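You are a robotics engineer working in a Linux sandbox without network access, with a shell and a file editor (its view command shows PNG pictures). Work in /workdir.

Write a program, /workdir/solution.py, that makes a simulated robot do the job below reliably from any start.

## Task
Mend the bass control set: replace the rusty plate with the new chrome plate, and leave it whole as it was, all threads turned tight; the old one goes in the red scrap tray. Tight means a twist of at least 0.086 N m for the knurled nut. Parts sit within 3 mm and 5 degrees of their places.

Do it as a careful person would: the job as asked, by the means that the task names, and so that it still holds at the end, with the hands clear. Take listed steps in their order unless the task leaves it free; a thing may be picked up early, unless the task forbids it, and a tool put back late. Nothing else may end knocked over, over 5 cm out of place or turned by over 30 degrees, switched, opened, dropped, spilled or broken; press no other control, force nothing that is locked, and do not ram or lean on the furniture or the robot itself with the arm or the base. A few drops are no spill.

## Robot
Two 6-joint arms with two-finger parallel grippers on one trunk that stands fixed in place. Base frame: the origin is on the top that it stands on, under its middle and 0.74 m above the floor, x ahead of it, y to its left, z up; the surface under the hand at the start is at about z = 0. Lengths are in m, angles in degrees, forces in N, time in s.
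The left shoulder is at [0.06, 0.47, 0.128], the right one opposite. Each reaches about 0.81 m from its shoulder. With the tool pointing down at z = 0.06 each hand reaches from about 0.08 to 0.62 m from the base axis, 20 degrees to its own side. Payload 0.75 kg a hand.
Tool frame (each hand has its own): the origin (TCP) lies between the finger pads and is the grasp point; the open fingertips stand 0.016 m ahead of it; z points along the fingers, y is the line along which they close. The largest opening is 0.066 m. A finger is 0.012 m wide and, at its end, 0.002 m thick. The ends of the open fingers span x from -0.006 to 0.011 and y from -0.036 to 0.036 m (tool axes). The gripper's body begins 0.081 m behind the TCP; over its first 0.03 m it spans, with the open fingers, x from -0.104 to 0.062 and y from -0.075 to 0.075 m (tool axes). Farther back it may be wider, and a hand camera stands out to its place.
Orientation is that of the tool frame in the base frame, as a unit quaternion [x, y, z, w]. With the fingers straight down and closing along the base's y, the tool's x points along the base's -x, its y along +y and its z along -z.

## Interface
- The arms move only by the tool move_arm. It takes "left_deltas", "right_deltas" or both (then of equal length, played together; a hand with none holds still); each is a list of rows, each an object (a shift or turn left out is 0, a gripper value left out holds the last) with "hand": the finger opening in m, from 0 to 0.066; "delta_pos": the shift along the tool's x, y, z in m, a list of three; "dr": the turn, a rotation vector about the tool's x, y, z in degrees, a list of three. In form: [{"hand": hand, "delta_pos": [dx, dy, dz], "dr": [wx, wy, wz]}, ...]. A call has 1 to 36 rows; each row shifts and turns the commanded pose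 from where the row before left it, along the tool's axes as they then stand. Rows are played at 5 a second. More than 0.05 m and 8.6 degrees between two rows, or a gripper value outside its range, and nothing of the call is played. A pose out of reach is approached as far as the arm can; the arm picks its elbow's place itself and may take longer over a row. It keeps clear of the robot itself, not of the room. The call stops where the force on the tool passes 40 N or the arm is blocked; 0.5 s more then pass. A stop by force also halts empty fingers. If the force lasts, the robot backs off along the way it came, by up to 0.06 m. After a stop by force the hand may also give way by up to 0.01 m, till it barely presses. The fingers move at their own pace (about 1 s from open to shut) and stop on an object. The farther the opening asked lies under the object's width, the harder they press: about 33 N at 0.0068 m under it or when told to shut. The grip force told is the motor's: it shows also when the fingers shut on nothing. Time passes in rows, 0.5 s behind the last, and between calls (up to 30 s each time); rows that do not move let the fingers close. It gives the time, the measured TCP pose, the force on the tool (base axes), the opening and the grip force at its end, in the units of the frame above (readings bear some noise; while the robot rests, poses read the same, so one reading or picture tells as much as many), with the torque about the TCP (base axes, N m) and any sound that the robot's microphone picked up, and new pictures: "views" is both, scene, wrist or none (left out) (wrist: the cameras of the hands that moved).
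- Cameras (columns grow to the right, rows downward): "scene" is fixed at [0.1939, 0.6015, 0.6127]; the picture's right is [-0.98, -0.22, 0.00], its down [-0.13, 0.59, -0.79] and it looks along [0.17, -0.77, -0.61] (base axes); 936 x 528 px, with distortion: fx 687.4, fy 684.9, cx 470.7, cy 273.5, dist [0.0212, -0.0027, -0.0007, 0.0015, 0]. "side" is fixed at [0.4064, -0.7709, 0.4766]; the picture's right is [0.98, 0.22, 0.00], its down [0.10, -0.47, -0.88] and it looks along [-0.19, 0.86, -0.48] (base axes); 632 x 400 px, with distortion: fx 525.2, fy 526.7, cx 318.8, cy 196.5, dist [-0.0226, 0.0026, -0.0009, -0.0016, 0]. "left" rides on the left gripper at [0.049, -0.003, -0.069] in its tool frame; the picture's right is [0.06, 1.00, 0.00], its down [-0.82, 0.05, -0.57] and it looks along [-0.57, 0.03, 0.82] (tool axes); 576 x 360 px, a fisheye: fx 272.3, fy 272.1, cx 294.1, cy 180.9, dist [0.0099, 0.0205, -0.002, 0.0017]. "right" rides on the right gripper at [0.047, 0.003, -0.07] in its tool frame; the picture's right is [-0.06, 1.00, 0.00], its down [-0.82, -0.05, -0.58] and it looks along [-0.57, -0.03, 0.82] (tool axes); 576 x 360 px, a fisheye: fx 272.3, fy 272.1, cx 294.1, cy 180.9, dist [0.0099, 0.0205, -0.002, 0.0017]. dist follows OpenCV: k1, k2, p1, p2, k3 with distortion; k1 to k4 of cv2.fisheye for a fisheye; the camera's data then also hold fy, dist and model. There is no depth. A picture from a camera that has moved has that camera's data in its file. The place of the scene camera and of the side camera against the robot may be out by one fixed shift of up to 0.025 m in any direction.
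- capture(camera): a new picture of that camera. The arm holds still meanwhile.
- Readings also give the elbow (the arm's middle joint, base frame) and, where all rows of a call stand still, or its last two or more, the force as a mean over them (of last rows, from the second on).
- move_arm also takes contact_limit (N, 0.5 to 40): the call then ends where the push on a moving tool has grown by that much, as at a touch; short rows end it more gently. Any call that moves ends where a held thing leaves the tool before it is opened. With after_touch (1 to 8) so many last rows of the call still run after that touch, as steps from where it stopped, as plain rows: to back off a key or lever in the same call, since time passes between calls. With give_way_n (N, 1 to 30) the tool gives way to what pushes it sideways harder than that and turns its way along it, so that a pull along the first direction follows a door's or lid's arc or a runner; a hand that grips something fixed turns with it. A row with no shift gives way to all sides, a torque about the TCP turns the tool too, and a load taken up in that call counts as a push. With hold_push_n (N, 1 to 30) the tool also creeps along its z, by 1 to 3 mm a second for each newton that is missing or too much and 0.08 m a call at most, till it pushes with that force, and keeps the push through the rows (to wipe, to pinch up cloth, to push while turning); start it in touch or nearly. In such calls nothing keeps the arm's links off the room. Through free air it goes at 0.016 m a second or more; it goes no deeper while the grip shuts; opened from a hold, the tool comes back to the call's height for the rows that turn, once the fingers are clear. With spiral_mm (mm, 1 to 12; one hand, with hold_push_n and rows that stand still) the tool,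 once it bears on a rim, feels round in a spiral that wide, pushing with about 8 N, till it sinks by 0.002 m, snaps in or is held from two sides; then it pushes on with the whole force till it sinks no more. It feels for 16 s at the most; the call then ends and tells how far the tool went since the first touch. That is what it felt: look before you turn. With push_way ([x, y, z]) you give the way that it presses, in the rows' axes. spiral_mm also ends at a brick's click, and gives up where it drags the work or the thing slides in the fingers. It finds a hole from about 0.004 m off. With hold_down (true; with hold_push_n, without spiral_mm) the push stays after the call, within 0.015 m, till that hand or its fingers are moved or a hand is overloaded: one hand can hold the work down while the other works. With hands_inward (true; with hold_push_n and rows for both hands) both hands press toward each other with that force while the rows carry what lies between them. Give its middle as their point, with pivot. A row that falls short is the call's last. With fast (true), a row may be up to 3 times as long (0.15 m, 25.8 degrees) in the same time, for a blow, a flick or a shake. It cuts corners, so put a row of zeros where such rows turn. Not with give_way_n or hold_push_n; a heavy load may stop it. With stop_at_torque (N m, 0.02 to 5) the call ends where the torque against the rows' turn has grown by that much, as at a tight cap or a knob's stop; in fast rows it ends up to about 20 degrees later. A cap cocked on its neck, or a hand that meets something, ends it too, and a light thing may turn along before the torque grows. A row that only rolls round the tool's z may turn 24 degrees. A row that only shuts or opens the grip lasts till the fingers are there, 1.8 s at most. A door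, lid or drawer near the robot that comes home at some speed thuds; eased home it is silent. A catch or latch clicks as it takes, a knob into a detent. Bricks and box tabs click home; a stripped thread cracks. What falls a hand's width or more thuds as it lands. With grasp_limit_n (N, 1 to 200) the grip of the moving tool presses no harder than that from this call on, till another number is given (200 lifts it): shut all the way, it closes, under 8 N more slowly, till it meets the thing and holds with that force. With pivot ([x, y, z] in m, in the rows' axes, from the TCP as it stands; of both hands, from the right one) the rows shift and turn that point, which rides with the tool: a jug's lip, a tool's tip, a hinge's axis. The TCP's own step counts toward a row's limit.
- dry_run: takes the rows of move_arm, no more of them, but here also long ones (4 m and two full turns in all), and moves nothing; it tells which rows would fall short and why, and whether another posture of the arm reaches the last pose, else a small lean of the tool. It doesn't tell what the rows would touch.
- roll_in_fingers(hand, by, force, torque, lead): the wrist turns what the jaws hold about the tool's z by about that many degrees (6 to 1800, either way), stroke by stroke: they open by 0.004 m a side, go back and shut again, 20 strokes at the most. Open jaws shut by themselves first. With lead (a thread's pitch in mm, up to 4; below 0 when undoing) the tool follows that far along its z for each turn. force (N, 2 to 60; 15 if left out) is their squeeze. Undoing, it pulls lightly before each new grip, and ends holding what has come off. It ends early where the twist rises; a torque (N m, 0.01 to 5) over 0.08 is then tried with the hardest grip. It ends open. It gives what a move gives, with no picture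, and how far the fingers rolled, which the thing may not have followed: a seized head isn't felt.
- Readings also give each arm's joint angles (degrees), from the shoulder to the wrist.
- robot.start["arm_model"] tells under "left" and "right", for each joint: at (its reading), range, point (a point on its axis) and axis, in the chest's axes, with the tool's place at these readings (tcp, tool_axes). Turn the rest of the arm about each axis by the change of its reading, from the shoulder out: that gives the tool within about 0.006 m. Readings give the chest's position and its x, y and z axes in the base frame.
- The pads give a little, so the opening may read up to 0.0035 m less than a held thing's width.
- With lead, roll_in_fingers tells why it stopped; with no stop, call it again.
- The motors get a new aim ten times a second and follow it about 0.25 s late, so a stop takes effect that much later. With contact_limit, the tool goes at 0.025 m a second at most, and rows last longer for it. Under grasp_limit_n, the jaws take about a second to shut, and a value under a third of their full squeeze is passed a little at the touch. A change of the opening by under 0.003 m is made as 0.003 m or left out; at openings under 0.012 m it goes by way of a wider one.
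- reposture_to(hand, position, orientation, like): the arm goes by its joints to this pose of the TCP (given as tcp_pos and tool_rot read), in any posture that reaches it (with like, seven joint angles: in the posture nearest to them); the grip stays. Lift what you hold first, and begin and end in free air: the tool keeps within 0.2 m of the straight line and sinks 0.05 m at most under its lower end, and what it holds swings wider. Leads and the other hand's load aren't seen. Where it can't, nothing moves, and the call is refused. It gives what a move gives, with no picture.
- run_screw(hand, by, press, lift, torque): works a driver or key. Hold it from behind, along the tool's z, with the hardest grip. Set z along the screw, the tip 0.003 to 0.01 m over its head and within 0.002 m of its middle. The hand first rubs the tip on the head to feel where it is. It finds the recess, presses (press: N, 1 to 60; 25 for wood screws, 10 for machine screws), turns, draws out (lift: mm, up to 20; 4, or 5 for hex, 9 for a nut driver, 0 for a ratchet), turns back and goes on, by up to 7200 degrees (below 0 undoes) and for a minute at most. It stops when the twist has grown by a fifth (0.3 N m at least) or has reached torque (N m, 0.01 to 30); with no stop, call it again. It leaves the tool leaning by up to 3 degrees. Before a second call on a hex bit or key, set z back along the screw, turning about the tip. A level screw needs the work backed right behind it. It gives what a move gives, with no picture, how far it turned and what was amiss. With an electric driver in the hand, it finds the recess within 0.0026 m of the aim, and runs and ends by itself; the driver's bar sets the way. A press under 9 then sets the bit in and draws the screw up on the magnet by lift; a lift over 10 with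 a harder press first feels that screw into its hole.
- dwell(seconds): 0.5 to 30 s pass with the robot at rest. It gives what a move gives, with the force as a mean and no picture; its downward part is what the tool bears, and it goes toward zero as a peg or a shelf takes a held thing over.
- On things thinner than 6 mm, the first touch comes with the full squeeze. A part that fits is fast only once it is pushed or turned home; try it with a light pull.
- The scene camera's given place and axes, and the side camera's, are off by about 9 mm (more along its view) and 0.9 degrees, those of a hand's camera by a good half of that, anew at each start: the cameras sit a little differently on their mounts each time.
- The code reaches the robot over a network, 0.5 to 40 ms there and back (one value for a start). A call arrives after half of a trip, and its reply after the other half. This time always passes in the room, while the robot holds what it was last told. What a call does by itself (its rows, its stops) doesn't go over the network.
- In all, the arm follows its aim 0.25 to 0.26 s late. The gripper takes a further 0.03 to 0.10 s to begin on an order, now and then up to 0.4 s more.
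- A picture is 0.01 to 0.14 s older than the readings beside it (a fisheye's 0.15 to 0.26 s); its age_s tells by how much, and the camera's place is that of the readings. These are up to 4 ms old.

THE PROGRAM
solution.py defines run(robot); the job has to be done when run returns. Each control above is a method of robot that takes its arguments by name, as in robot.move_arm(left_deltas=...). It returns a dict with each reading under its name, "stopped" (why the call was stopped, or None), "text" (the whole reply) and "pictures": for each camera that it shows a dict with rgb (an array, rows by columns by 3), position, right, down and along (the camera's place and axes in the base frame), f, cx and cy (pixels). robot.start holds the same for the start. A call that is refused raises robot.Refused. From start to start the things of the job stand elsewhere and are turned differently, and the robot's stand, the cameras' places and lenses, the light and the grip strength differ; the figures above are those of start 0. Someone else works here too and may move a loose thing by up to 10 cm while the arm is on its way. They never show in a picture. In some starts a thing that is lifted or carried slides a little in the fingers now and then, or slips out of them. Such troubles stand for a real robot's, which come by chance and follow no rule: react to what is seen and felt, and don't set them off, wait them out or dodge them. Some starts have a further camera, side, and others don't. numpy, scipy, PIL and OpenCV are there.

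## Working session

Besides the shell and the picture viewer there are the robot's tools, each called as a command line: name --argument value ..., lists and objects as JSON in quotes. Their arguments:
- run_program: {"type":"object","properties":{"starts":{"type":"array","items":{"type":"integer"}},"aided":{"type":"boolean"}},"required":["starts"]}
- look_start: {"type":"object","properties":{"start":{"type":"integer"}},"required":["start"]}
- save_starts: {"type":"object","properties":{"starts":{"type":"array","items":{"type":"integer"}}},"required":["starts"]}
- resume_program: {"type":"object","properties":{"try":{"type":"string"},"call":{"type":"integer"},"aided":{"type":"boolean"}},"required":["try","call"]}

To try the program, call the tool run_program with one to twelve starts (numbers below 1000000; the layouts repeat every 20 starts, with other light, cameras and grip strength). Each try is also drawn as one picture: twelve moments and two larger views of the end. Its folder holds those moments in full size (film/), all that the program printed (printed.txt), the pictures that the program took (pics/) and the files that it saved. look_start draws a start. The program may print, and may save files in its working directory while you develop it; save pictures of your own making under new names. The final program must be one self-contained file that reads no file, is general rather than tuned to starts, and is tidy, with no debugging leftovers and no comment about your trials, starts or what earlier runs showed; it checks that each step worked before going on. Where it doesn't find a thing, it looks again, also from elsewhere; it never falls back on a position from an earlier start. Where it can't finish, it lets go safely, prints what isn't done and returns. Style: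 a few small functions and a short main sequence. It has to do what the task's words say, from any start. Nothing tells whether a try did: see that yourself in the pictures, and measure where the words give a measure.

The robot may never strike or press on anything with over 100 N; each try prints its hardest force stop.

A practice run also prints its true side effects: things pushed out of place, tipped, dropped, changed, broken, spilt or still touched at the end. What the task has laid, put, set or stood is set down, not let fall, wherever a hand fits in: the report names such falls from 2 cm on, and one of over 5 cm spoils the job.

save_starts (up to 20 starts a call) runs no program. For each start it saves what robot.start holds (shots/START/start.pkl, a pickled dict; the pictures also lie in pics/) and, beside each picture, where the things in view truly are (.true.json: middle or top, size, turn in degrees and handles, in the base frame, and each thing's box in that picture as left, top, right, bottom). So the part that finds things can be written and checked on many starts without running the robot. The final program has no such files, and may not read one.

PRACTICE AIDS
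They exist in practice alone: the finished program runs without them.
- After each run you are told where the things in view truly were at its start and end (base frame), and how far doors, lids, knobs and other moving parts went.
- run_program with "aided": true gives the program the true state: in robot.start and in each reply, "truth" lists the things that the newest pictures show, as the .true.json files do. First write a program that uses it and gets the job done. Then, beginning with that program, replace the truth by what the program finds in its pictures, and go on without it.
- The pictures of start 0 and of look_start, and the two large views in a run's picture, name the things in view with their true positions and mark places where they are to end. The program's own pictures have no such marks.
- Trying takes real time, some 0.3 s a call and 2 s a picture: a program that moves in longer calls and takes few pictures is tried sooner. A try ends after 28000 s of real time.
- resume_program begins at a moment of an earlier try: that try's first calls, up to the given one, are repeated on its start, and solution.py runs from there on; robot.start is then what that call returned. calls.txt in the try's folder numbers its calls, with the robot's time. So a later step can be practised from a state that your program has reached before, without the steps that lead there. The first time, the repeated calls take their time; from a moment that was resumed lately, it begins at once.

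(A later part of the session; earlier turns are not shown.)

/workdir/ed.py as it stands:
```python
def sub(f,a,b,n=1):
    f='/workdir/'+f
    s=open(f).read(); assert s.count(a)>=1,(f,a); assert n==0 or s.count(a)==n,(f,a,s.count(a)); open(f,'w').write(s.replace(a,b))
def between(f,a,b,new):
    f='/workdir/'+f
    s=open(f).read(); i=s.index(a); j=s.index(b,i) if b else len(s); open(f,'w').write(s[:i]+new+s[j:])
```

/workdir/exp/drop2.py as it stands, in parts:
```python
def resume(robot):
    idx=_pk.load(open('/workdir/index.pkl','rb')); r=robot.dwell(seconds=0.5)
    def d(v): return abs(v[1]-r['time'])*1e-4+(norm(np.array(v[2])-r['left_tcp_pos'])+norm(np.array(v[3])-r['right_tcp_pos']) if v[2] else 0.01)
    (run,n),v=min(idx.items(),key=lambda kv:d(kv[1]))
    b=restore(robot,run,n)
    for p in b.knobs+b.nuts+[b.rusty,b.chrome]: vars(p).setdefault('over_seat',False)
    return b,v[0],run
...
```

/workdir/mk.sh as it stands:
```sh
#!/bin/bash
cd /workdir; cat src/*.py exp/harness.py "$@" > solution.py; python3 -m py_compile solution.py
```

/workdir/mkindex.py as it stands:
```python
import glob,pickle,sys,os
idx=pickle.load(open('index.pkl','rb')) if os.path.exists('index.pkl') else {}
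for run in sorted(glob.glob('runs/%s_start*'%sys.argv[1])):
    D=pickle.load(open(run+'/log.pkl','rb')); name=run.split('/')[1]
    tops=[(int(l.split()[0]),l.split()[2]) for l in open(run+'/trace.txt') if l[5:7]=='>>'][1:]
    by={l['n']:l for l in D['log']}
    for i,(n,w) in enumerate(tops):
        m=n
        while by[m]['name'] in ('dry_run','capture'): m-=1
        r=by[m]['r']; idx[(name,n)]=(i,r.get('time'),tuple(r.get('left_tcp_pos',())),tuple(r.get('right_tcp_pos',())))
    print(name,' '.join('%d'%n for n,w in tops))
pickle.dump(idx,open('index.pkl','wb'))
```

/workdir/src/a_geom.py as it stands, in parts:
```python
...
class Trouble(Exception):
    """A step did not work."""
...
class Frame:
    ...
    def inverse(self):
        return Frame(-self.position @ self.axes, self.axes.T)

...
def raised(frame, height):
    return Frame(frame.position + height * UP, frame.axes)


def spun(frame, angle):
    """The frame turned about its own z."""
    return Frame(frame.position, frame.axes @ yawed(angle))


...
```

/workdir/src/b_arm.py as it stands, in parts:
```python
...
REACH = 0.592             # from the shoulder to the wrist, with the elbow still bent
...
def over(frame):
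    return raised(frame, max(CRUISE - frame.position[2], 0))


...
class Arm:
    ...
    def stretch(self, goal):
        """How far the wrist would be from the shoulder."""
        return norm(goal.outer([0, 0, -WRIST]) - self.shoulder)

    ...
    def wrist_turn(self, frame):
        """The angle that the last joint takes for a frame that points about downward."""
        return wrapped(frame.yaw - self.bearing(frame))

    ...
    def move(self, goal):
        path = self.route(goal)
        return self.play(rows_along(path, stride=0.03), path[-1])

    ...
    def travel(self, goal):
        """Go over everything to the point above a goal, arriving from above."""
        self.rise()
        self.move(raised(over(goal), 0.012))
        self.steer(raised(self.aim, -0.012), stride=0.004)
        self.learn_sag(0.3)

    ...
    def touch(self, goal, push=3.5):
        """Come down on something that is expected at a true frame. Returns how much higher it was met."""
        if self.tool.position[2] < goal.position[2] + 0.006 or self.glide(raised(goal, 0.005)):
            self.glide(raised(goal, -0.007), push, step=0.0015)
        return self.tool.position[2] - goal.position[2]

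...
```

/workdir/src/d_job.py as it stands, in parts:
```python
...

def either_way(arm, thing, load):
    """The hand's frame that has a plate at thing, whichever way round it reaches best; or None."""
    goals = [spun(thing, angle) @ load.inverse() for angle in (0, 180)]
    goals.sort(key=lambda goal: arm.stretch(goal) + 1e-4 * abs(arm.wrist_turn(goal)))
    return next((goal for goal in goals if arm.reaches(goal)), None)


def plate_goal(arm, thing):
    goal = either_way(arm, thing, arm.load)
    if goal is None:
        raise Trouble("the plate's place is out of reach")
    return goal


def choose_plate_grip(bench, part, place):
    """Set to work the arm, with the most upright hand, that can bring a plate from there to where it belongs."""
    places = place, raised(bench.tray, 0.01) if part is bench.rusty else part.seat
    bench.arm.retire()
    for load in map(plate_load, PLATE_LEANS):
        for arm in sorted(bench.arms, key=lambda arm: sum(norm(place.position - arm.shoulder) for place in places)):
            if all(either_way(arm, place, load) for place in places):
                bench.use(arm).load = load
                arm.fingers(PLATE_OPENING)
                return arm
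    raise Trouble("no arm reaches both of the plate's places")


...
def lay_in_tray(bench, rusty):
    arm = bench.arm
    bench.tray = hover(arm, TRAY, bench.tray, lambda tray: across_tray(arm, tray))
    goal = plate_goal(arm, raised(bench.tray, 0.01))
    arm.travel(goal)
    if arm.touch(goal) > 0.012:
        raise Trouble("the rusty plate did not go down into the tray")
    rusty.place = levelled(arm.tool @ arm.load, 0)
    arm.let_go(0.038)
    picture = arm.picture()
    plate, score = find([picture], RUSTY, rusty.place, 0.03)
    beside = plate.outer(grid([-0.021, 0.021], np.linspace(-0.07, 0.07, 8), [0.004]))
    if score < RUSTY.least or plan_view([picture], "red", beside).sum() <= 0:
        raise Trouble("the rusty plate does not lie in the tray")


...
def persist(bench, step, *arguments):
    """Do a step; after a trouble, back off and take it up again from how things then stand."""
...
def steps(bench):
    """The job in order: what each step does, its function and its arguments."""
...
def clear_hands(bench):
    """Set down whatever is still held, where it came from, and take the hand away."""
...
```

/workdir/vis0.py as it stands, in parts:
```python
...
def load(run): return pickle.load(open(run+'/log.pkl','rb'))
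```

```bash
cd /workdir && python3 - <<'E'
import pickle,numpy as np
D=pickle.load(open('/workdir/runs/066_start10/log.pkl','rb'))
for l in D['log']:
    if l['n'] in(1009,): print(l['r']['left_joint angles'])
    if l['n']==1011: print(l['k']); print(l['r']['text'])
D=pickle.load(open('/workdir/runs/066_start12/log.pkl','rb'))
for l in D['log']:
    if 869<=l['n']<=879: r=l['r']; print(l['n'],r['right_tcp_pos'],r['right_wrist_force'],r['right_torque'],r['right_joint angles'])
E
cat > exp/go.py <<'E'

def main(robot):
    for c in('scene','right'):
        p=robot.capture(camera=c)
        cv2.imwrite('v_%s.png'%c,p['pictures'][c]['rgb'][...,::-1])
        print([(t['name'],t['centre'],t['tilt']) for t in p.get('truth',[]) if 'rusty' in t['name']])
E
./mk.sh exp/go.py
```

```text
[62.5, 13.0, 0.0, 118.4, -44.3, 36.1, -87.6]
{'left_deltas': [{'delta_pos': [0.03112422069641266, 0.08871244790368482, -0.003341315817016603], 'dr': [73.60302566656813, 10.77348873996754, -117.12481954436065]}, {'delta_pos': [-0.04823906671959458, -0.04697728615664915, -0.06569556260350344], 'dr': [77.39513261109737, 6.589316855075752, -115.11017697103411]}, {'delta_pos': [-0.034301212256271085, -0.00026945885260767666, 0.05065788769497694], 'dr': [0.0, 0.0, 0.0]}]}
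left hand would fall short: row 1, 2 (row 1: joint 5 at its end (1 is at the shoulder); short by 0.018 m and 24.0 degrees; another posture of the arm reaches the last pose)
869 [0.3409, -0.1396, 0.0435] [1.0, 0.0, 3.4] [0.0, 0.09, 0.04] [39.8, 38.0, 0.0, 75.0, 21.8, 92.6, 41.8]
870 [0.3413, -0.1393, 0.0385] [0.9, 0.0, 4.4] [-0.03, 0.13, 0.02] [39.8, 38.6, 0.0, 75.0, 21.8, 92.1, 41.9]
871 [0.3418, -0.1385, 0.0335] [1.1, -0.6, 2.3] [-0.06, 0.12, 0.0] [39.8, 39.1, 0.0, 75.0, 21.8, 91.5, 41.9]
872 [0.341, -0.1393, 0.0292] [1.2, 0.5, 2.8] [-0.16, 0.15, -0.06] [39.8, 39.3, 0.0, 75.7, 21.8, 90.8, 41.6]
873 [0.3408, -0.1393, 0.0266] [0.7, 1.1, 3.4] [-0.13, 0.15, -0.06] [39.8, 39.5, 0.0, 75.8, 21.8, 90.4, 41.6]
874 [0.3405, -0.1394, 0.024] [1.4, 0.5, 4.8] [-0.12, 0.17, -0.05] [39.8, 39.7, 0.0, 76.0, 21.8, 90.1, 41.4]
875 [0.3408, -0.1395, 0.0232] [1.6, 0.6, 7.3] [-0.12, 0.11, -0.08] [39.8, 39.7, 0.0, 76.0, 21.8, 89.9, 41.3]
876 [0.3409, -0.1395, 0.0232] [2.2, -0.5, 10.0] [-0.09, 0.1, -0.08] [39.8, 39.7, 0.0, 76.1, 21.8, 89.9, 41.1]
877 [0.3409, -0.1395, 0.0231] [2.9, 0.2, 9.3] [-0.08, 0.05, -0.03] [39.8, 39.7, 0.0, 76.1, 21.9, 89.9, 41.1]
878 [0.3412, -0.139, 0.0229] [2.2, 0.2, 1.4] [-0.1, 0.26, 0.05] [39.8, 39.7, 0.0, 76.1, 21.9, 89.7, 40.8]
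879 [0.3414, -0.1387, 0.0229] [1.6, 0.2, 0.6] [-0.03, 0.24, -0.02] [39.8, 39.7, 0.0, 76.1, 21.9, 89.6, 40.7]
```

resume_program --try "066_start12" --call 876 --aided true

```text
start 12: the program ran to its end; ended at 921 s after 2 calls; force stops 0; side effects: cp plate old is still touched; picture: runs/067_start12/film.png
truly, at the start (base frame, m): chrome plate middle [0.283, 0.27, 0.019], turned 22.0 degrees; knurled nut middle [0.366, 0.162, 0.039], turned -90.0 degrees; dome knob middle [0.366, 0.162, 0.053], turned -90.0 degrees; knurled nut middle [0.366, 0.11, 0.039], turned -90.0 degrees; dome knob middle [0.366, 0.11, 0.053], turned -90.0 degrees; knurled nut middle [0.366, 0.058, 0.039], turned -90.0 degrees; dome knob middle [0.366, 0.058, 0.053], turned -90.0 degrees; rusty plate middle [0.366, 0.11, 0.035], turned -90.0 degrees; red scrap tray top [0.461, 0.08, 0.004], turned 170.0 degrees; plate rest middle [0.283, 0.27, 0.009], turned -68.0 degrees; scrap tray middle [0.461, 0.08, 0.014], turned 170.0 degrees; leaflet middle [0.636, 0.106, 0.133], turned -90.0 degrees; ferrite bar middle [0.296, -0.33, 0.018], turned -90.0 degrees; keeper bar middle [0.351, -0.33, 0.018], turned -90.0 degrees; ribbed board middle [0.351, -0.33, 0.007], turned -90.0 degrees; keeper bar middle [0.406, -0.33, 0.018], turned -90.0 degrees
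truly, at the end (base frame, m): chrome plate middle [0.283, 0.27, 0.019], turned 22.0 degrees; knurled nut middle [0.297, 0.203, 0.003], turned 67.0 degrees; dome knob middle [0.297, 0.158, 0.009], turned -90.0 degrees; knurled nut middle [0.259, 0.131, 0.003], turned 66.0 degrees; dome knob middle [0.299, 0.107, 0.009], turned -90.0 degrees; knurled nut middle [0.299, 0.006, 0.003], turned 111.0 degrees; dome knob middle [0.299, 0.053, 0.009], turned -91.0 degrees; rusty plate middle [0.329, -0.132, 0.012], turned -6.0 degrees; red scrap tray top [0.461, 0.08, 0.004], turned 170.0 degrees; keeper bar middle [0.351, -0.33, 0.018], turned -90.0 degrees; ribbed board middle [0.351, -0.33, 0.007], turned -90.0 degrees; ferrite bar middle [0.296, -0.33, 0.018], turned -90.0 degrees; keeper bar middle [0.406, -0.33, 0.018], turned -90.0 degrees; plate rest middle [0.283, 0.27, 0.009], turned -68.0 degrees; scrap tray middle [0.461, 0.08, 0.014], turned 170.0 degrees; leaflet middle [0.636, 0.106, 0.133], turned -90.0 degrees
[('rusty plate', [0.329, -0.132, 0.012], 8)]
[('rusty plate', [0.329, -0.132, 0.012], 8)]
calls 2 real 2
```

```bash
cd /workdir && cat > leans.py <<'E'
import pickle,glob,sys,numpy as np
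from scipy.spatial.transform import Rotation as R
rows=[]
for f in sorted(sum([glob.glob('runs/%s_start*'%b) for b in sys.argv[1:]],[])):
    D=pickle.load(open(f+'/log.pkl','rb')); out=[]; prev={'left':1,'right':1}
    for l in D['log']:
        r=l['r']
        for s in prev:
            if s+'_gripper_width' not in r: continue
            held=.029<r[s+'_gripper_width']<.0325 and r[s+'_grasp_force']>15
            if held!=prev[s] and prev[s] is not 1:
                M=R.from_quat(r[s+'_tool_rot']).as_matrix(); j=r[s+'_joint angles']
                out.append('%s%s%+3d/%+4d'%('[' if held else '',s[0],np.degrees(np.arcsin(-M[2,0])),j[6])+('' if held else ']'))
            prev[s]=held
    rows.append((int(f.split('start')[1])%20,f.split('/')[1],' '.join(out)))
for r in sorted(rows): print(*r)
E
python3 leans.py 059 064 066 2>/dev/null | cut -c1-120
```

```text
0 059_start80 [r +0/ -36 r -2/ +37] [l-15/-126 l-18/+140]
0 066_start0 [r-33/+109 r-30/ -81] [l-23/-111 l-26/+133]
1 059_start81 [r +2/ -25 r +2/ -23] [l -5/ +66 l +0/ -31]
1 064_start101 [r +2/ -24 r +2/ -22] [l -5/ +66 l +0/ -31] [l -1/ -31 l -1/ -31]
2 059_start82 [r-24/+138 r-25/ -90] [l +0/ +54 l -3/ -32]
2 064_start102 [r-23/+139 r-26/ -89] [l +0/ +55 l -2/ -32]
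2 066_start2 [r-31/+128 r-34/ -75] [l-33/ -74 l-30/+113]
3 059_start83 [r +0/ -28 r +2/ +61] [l +0/ +15 l +0/ -30]
4 059_start84 [r+10/ -22 r +2/ +72] [l -2/  +3 l -2/ -32]
5 059_start85 [r -1/ -28 r +0/ +43] [l +1/ +19 l -1/ -22]
6 059_start86 [r +0/ -31 r +0/ +38] [l +7/ +34 l +6/ -30]
7 059_start87 [r +8/ -20 r +9/ -30] [l +0/ +57 l +0/ -27]
8 059_start88 [r-16/+141 r-15/ +13] [l +0/ +74 l +0/ -36]
9 059_start89 [r-18/+138 r-14/ -98] [l +0/ +55 l -2/ -35]
9 066_start9 [r-34/+120 r-31/ -68] [l-25/ -84 l-23/+122] [l-21/+125 l-22/+125]
10 064_start90 [r +1/ -42 r -2/ +43] [l-18/-112 l-20/+145]
10 066_start10 [r-33/+103 r-30/ -71] [l-31/ -82
11 064_start91 [r +0/ -32 r -1/ +36] [l -3/ -79 l -1/ -26]
12 064_start92 [l -1/ -43 l -1/ -58] [l -1/ +58 l -1/ -43]
12 066_start12 [r-31/+134 r-32/ +40] [l-25/ -76 l-24/+108] [l-23/+111 l-23/+111]
13 064_start93 [r-17/+148 r-15/ +13] [l +2/ +53 l +0/ -32]
13 066_start13 [r-33/+131 r-30/ +15] [l-33/ -74 l-31/+113] [l-31/+112 l-32/+110] [l-31/+111 l-29/+124] [l-30/+108 l-32/+
14 064_start94 [r +0/ -23 r +1/ +51] [l -8/ +56 l -8/ -22] [l -8/ -22 l -8/ -22] [l -7/ -22 l -7/ -22]
15 064_start95 [r-17/+145 r-15/-110] [l +0/  +0 l +2/ -37]
16 064_start96 [r -1/ -24 r +2/ +64] [l +9/ +77 l +5/ -31]
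17 064_start97 [r +0/ -28 r +2/ +76] [l +0/ +49 l +1/ -27]
18 059_start78 [r-18/+140 r-16/-144] [l +1/ +52 l +1/ -36]
18 064_start98 [r-18/+140 r-16/-144] [l +2/ +52 l +1/ -36]
19 059_start79 [r -1/ -27 r -1/ -89] [l -1/ +81 l +1/ -19]
19 064_start99 [r -1/ -27 r -1/ -89] [l -1/ +81 l +2/ -20]
```

```bash
cd /workdir && python3 - <<'E'
from ed import *
between('src/d_job.py','def either_way','def choose_plate_grip','''def either_way(arm, thing, load):
    """The hand's frames that have a plate at thing, either way round; first the one that is easier on the wrist."""
    def effort(goal):
        return abs(arm.wrist_turn(goal) - arm.wrist_turn(arm.aim)) + abs(arm.wrist_turn(goal)) / 2

    return sorted((spun(thing, angle) @ load.inverse() for angle in (0, 180)), key=effort)


def plate_goal(arm, thing):
    """The hand's frame at a plate's place. Once it carries the plate, it makes do with the edge of its reach."""
    goals = either_way(arm, thing, arm.load)
    for goal in filter(arm.reaches, goals):
        return goal
    goal = min(goals, key=lambda goal: arm.stretch(goal) + 1e-4 * abs(arm.wrist_turn(goal)))
    if arm.held and arm.stretch(over(goal)) < REACH + 0.005 and abs(arm.wrist_turn(goal)) < 165:
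        return goal
    raise Trouble("the plate's place is out of reach")


''')
sub('src/d_job.py','if all(either_way(arm, place, load) for place in places):','if all(any(map(arm.reaches, either_way(arm, place, load))) for place in places):')
sub('src/d_job.py','if arm.touch(goal) > 0.012:','if arm.touch(goal) > 0.014:')
sub('src/b_arm.py','''        self.move(raised(over(goal), 0.012))
        self.steer''','''        if not self.move(raised(over(goal), 0.012)) and not self.reply["stopped"]:
            self.move(raised(over(goal), 0.012))
        self.steer''')
E
cat > exp/go.py <<'E'

def main(robot):
    bench,i,run=resume(robot); print(run,i)
    persist(bench,*steps(bench)[7][1:]); clear_hands(bench)
E
./mk.sh exp/drop2.py exp/go.py; python3 mkindex.py 066 | grep start10; grep -h -A8 ">> lay_in_tray" runs/06[46]_start*/trace.txt >/dev/null; for f in runs/06[46]_start*/trace.txt; do awk '/>> lay_in_tray/{f=1} f&&/ touch /{printf "%s ",$3; exit}' $f; done
```

```text
066_start10 66 157 246 341 493 647 799 947 1011 1016 1017 1021 1022 1026 1027 1031 1032 1036 1037 1041 1042 1046 1047 1051 1052 1056
1.5 7.0 1.1 1.2 1.2 0.8 0.0 2.0 1.2 2.1 0.5 1.6 -0.0 -2.1 1.8 8.6 -0.6 
```

resume_program --try "066_start10" --call 1011

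```text
start 10: the program ran to its end; ended at 1154 s after 125 calls; force stops 0; side effects: cp plate is still touched; picture: runs/068_start10/film.png
truly, at the start (base frame, m): chrome plate middle [0.345, 0.151, 0.019], turned -5.0 degrees; knurled nut middle [0.366, 0.012, 0.039], turned -90.0 degrees; dome knob middle [0.366, 0.012, 0.053], turned -90.0 degrees; knurled nut middle [0.366, -0.04, 0.039], turned -90.0 degrees; dome knob middle [0.366, -0.04, 0.053], turned -90.0 degrees; knurled nut middle [0.366, -0.092, 0.039], turned -90.0 degrees; dome knob middle [0.366, -0.092, 0.053], turned -90.0 degrees; rusty plate middle [0.366, -0.04, 0.035], turned -90.0 degrees; red scrap tray top [0.294, -0.248, 0.004], turned -100.0 degrees; plate rest middle [0.345, 0.151, 0.009], turned -95.0 degrees; scrap tray middle [0.294, -0.248, 0.014], turned -100.0 degrees; leaflet middle [0.609, 0.017, 0.133], turned -84.0 degrees; ferrite bar middle [0.296, -0.48, 0.018], turned -90.0 degrees; keeper bar middle [0.351, -0.48, 0.018], turned -90.0 degrees; ribbed board middle [0.351, -0.48, 0.007], turned -90.0 degrees; keeper bar middle [0.406, -0.48, 0.018], turned -90.0 degrees
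truly, at the end (base frame, m): chrome plate middle [0.328, 0.102, 0.093], turned 90.0 degrees; knurled nut middle [0.294, 0.051, 0.003], turned 113.0 degrees; dome knob middle [0.297, 0.007, 0.009], turned -90.0 degrees; knurled nut middle [0.257, -0.057, 0.003], turned -22.0 degrees; dome knob middle [0.297, -0.035, 0.009], turned -89.0 degrees; knurled nut middle [0.367, -0.17, 0.003], turned -22.0 degrees; dome knob middle [0.297, -0.09, 0.009], turned -89.0 degrees; rusty plate middle [0.294, -0.249, 0.005], turned 171.0 degrees; red scrap tray top [0.294, -0.25, 0.004], turned -100.0 degrees; plate rest middle [0.345, 0.15, 0.009], turned -95.0 degrees; ferrite bar middle [0.296, -0.48, 0.018], turned -90.0 degrees; keeper bar middle [0.351, -0.48, 0.018], turned -90.0 degrees; scrap tray middle [0.294, -0.25, 0.014], turned -100.0 degrees; ribbed board middle [0.351, -0.48, 0.007], turned -90.0 degrees; keeper bar middle [0.406, -0.48, 0.018], turned -90.0 degrees; leaflet middle [0.609, 0.017, 0.133], turned -84.0 degrees
066_start10 8
1021 set does not show where it s; 1032 set does not show where it s; 1044 set does not show where it s; 1056 set does not show where it s; 1070 set does not show where it s; 1083 set does not show where it s; 1095 set does not show where it s; 1107 set does not show where it s; 1121 set does not show where it s; 1135 set does not show where it s; END Trouble('the set does not show where it should')
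calls 1135 real 86
```

```bash
cd /workdir && ls && wc -l src/*.py && diff -ru old/src_064 src -x __pycache__
```

```text
__pycache__
blk.pkl
corr.pkl
ed.py
exp
index.pkl
lay.py
leans.py
lg.py
mk.sh
mkindex.py
mont.py
mounts.pkl
old
pics
plot.py
reach_sim.py
runs
shots
solution.py
src
start0
stash_bare.pkl
stash_chrome.pkl
stash_down.pkl
stash_hover.pkl
stash_nut.pkl
stash_nutoff.pkl
stash_seat.pkl
t_77.py
t_age.py
t_axis.py
t_bias.py
t_blk0.py
t_cams.py
t_ch.py
t_ch2.py
t_ch3.py
t_col.py
t_err.py
t_errs.py
t_expo.py
t_expo2.py
t_fing0.py
t_fing1.py
t_fp.py
t_fr.py
t_fr2.py
t_fr3.py
t_gl.py
t_held.py
t_knob.py
t_knobv.py
t_kp.py
t_kscore.py
t_list.py
t_log.py
t_lvl.py
t_nut.py
t_nutv.py
t_plate.py
t_ring.py
t_ring2.py
t_rusty.py
t_search.py
t_seat.py
t_stat.py
t_sv.py
t_tint.py
t_touch.py
t_tray.py
t_trk.py
tq.py
unused.py
vis0.py
  353 src/a_geom.py
  101 src/a_things.py
  291 src/b_arm.py
  201 src/c_bench.py
  523 src/d_job.py
 1469 total
diff -ru -x __pycache__ old/src_064/b_arm.py src/b_arm.py
--- old/src_064/b_arm.py	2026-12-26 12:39:35.441224308 +0000
+++ src/b_arm.py	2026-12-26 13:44:08.486172978 +0000
@@ -145,7 +145,8 @@
     def travel(self, goal):
         """Go over everything to the point above a goal, arriving from above."""
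         self.rise()
-        self.move(raised(over(goal), 0.012))
+        if not self.move(raised(over(goal), 0.012)) and not self.reply["stopped"]:
+            self.move(raised(over(goal), 0.012))
         self.steer(raised(self.aim, -0.012), stride=0.004)
         self.learn_sag(0.3)
 
diff -ru -x __pycache__ old/src_064/d_job.py src/d_job.py
--- old/src_064/d_job.py	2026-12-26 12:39:35.441250767 +0000
+++ src/d_job.py	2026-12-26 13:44:08.485578035 +0000
@@ -244,29 +244,35 @@
 # ---------------------------------------------------------------- plates
 
 PLATE_OPENING = 0.046
+PLATE_LEANS = 0, 8, -8, 16, -16, 24, -24, 32, -32
 
 
 def either_way(arm, thing, load):
-    """The hand's frame that has a plate at thing, whichever way round it reaches best; or None."""
-    goals = [spun(thing, angle) @ load.inverse() for angle in (0, 180)]
-    goals.sort(key=lambda goal: arm.stretch(goal) + 1e-4 * abs(arm.wrist_turn(goal)))
-    return next((goal for goal in goals if arm.reaches(goal)), None)
+    """The hand's frames that have a plate at thing, either way round; first the one that is easier on the wrist."""
+    def effort(goal):
+        return abs(arm.wrist_turn(goal) - arm.wrist_turn(arm.aim)) + abs(arm.wrist_turn(goal)) / 2
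+
+    return sorted((spun(thing, angle) @ load.inverse() for angle in (0, 180)), key=effort)
 
 
 def plate_goal(arm, thing):
-    goal = either_way(arm, thing, arm.load)
-    if goal is None:
-        raise Trouble("the plate's place is out of reach")
-    return goal
+    """The hand's frame at a plate's place. Once it carries the plate, it makes do with the edge of its reach."""
+    goals = either_way(arm, thing, arm.load)
+    for goal in filter(arm.reaches, goals):
+        return goal
+    goal = min(goals, key=lambda goal: arm.stretch(goal) + 1e-4 * abs(arm.wrist_turn(goal)))
+    if arm.held and arm.stretch(over(goal)) < REACH + 0.005 and abs(arm.wrist_turn(goal)) < 165:
+        return goal
+    raise Trouble("the plate's place is out of reach")
 
 
 def choose_plate_grip(bench, part, place):
     """Set to work the arm, with the most upright hand, that can bring a plate from there to where it belongs."""
     places = place, raised(bench.tray, 0.01) if part is bench.rusty else part.seat
     bench.arm.retire()
-    for load in map(plate_load, (0, 8, -8, 16, -16, 24, -24)):
+    for load in map(plate_load, PLATE_LEANS):
         for arm in sorted(bench.arms, key=lambda arm: sum(norm(place.position - arm.shoulder) for place in places)):
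-            if all(either_way(arm, place, load) for place in places):
+            if all(any(map(arm.reaches, either_way(arm, place, load))) for place in places):
                 bench.use(arm).load = load
                 arm.fingers(PLATE_OPENING)
                 return arm
@@ -303,7 +309,7 @@
     bench.tray = hover(arm, TRAY, bench.tray, lambda tray: across_tray(arm, tray))
     goal = plate_goal(arm, raised(bench.tray, 0.01))
     arm.travel(goal)
-    if arm.touch(goal) > 0.012:
+    if arm.touch(goal) > 0.014:
         raise Trouble("the rusty plate did not go down into the tray")
     rusty.place = levelled(arm.tool @ arm.load, 0)
     arm.let_go(0.038)
```

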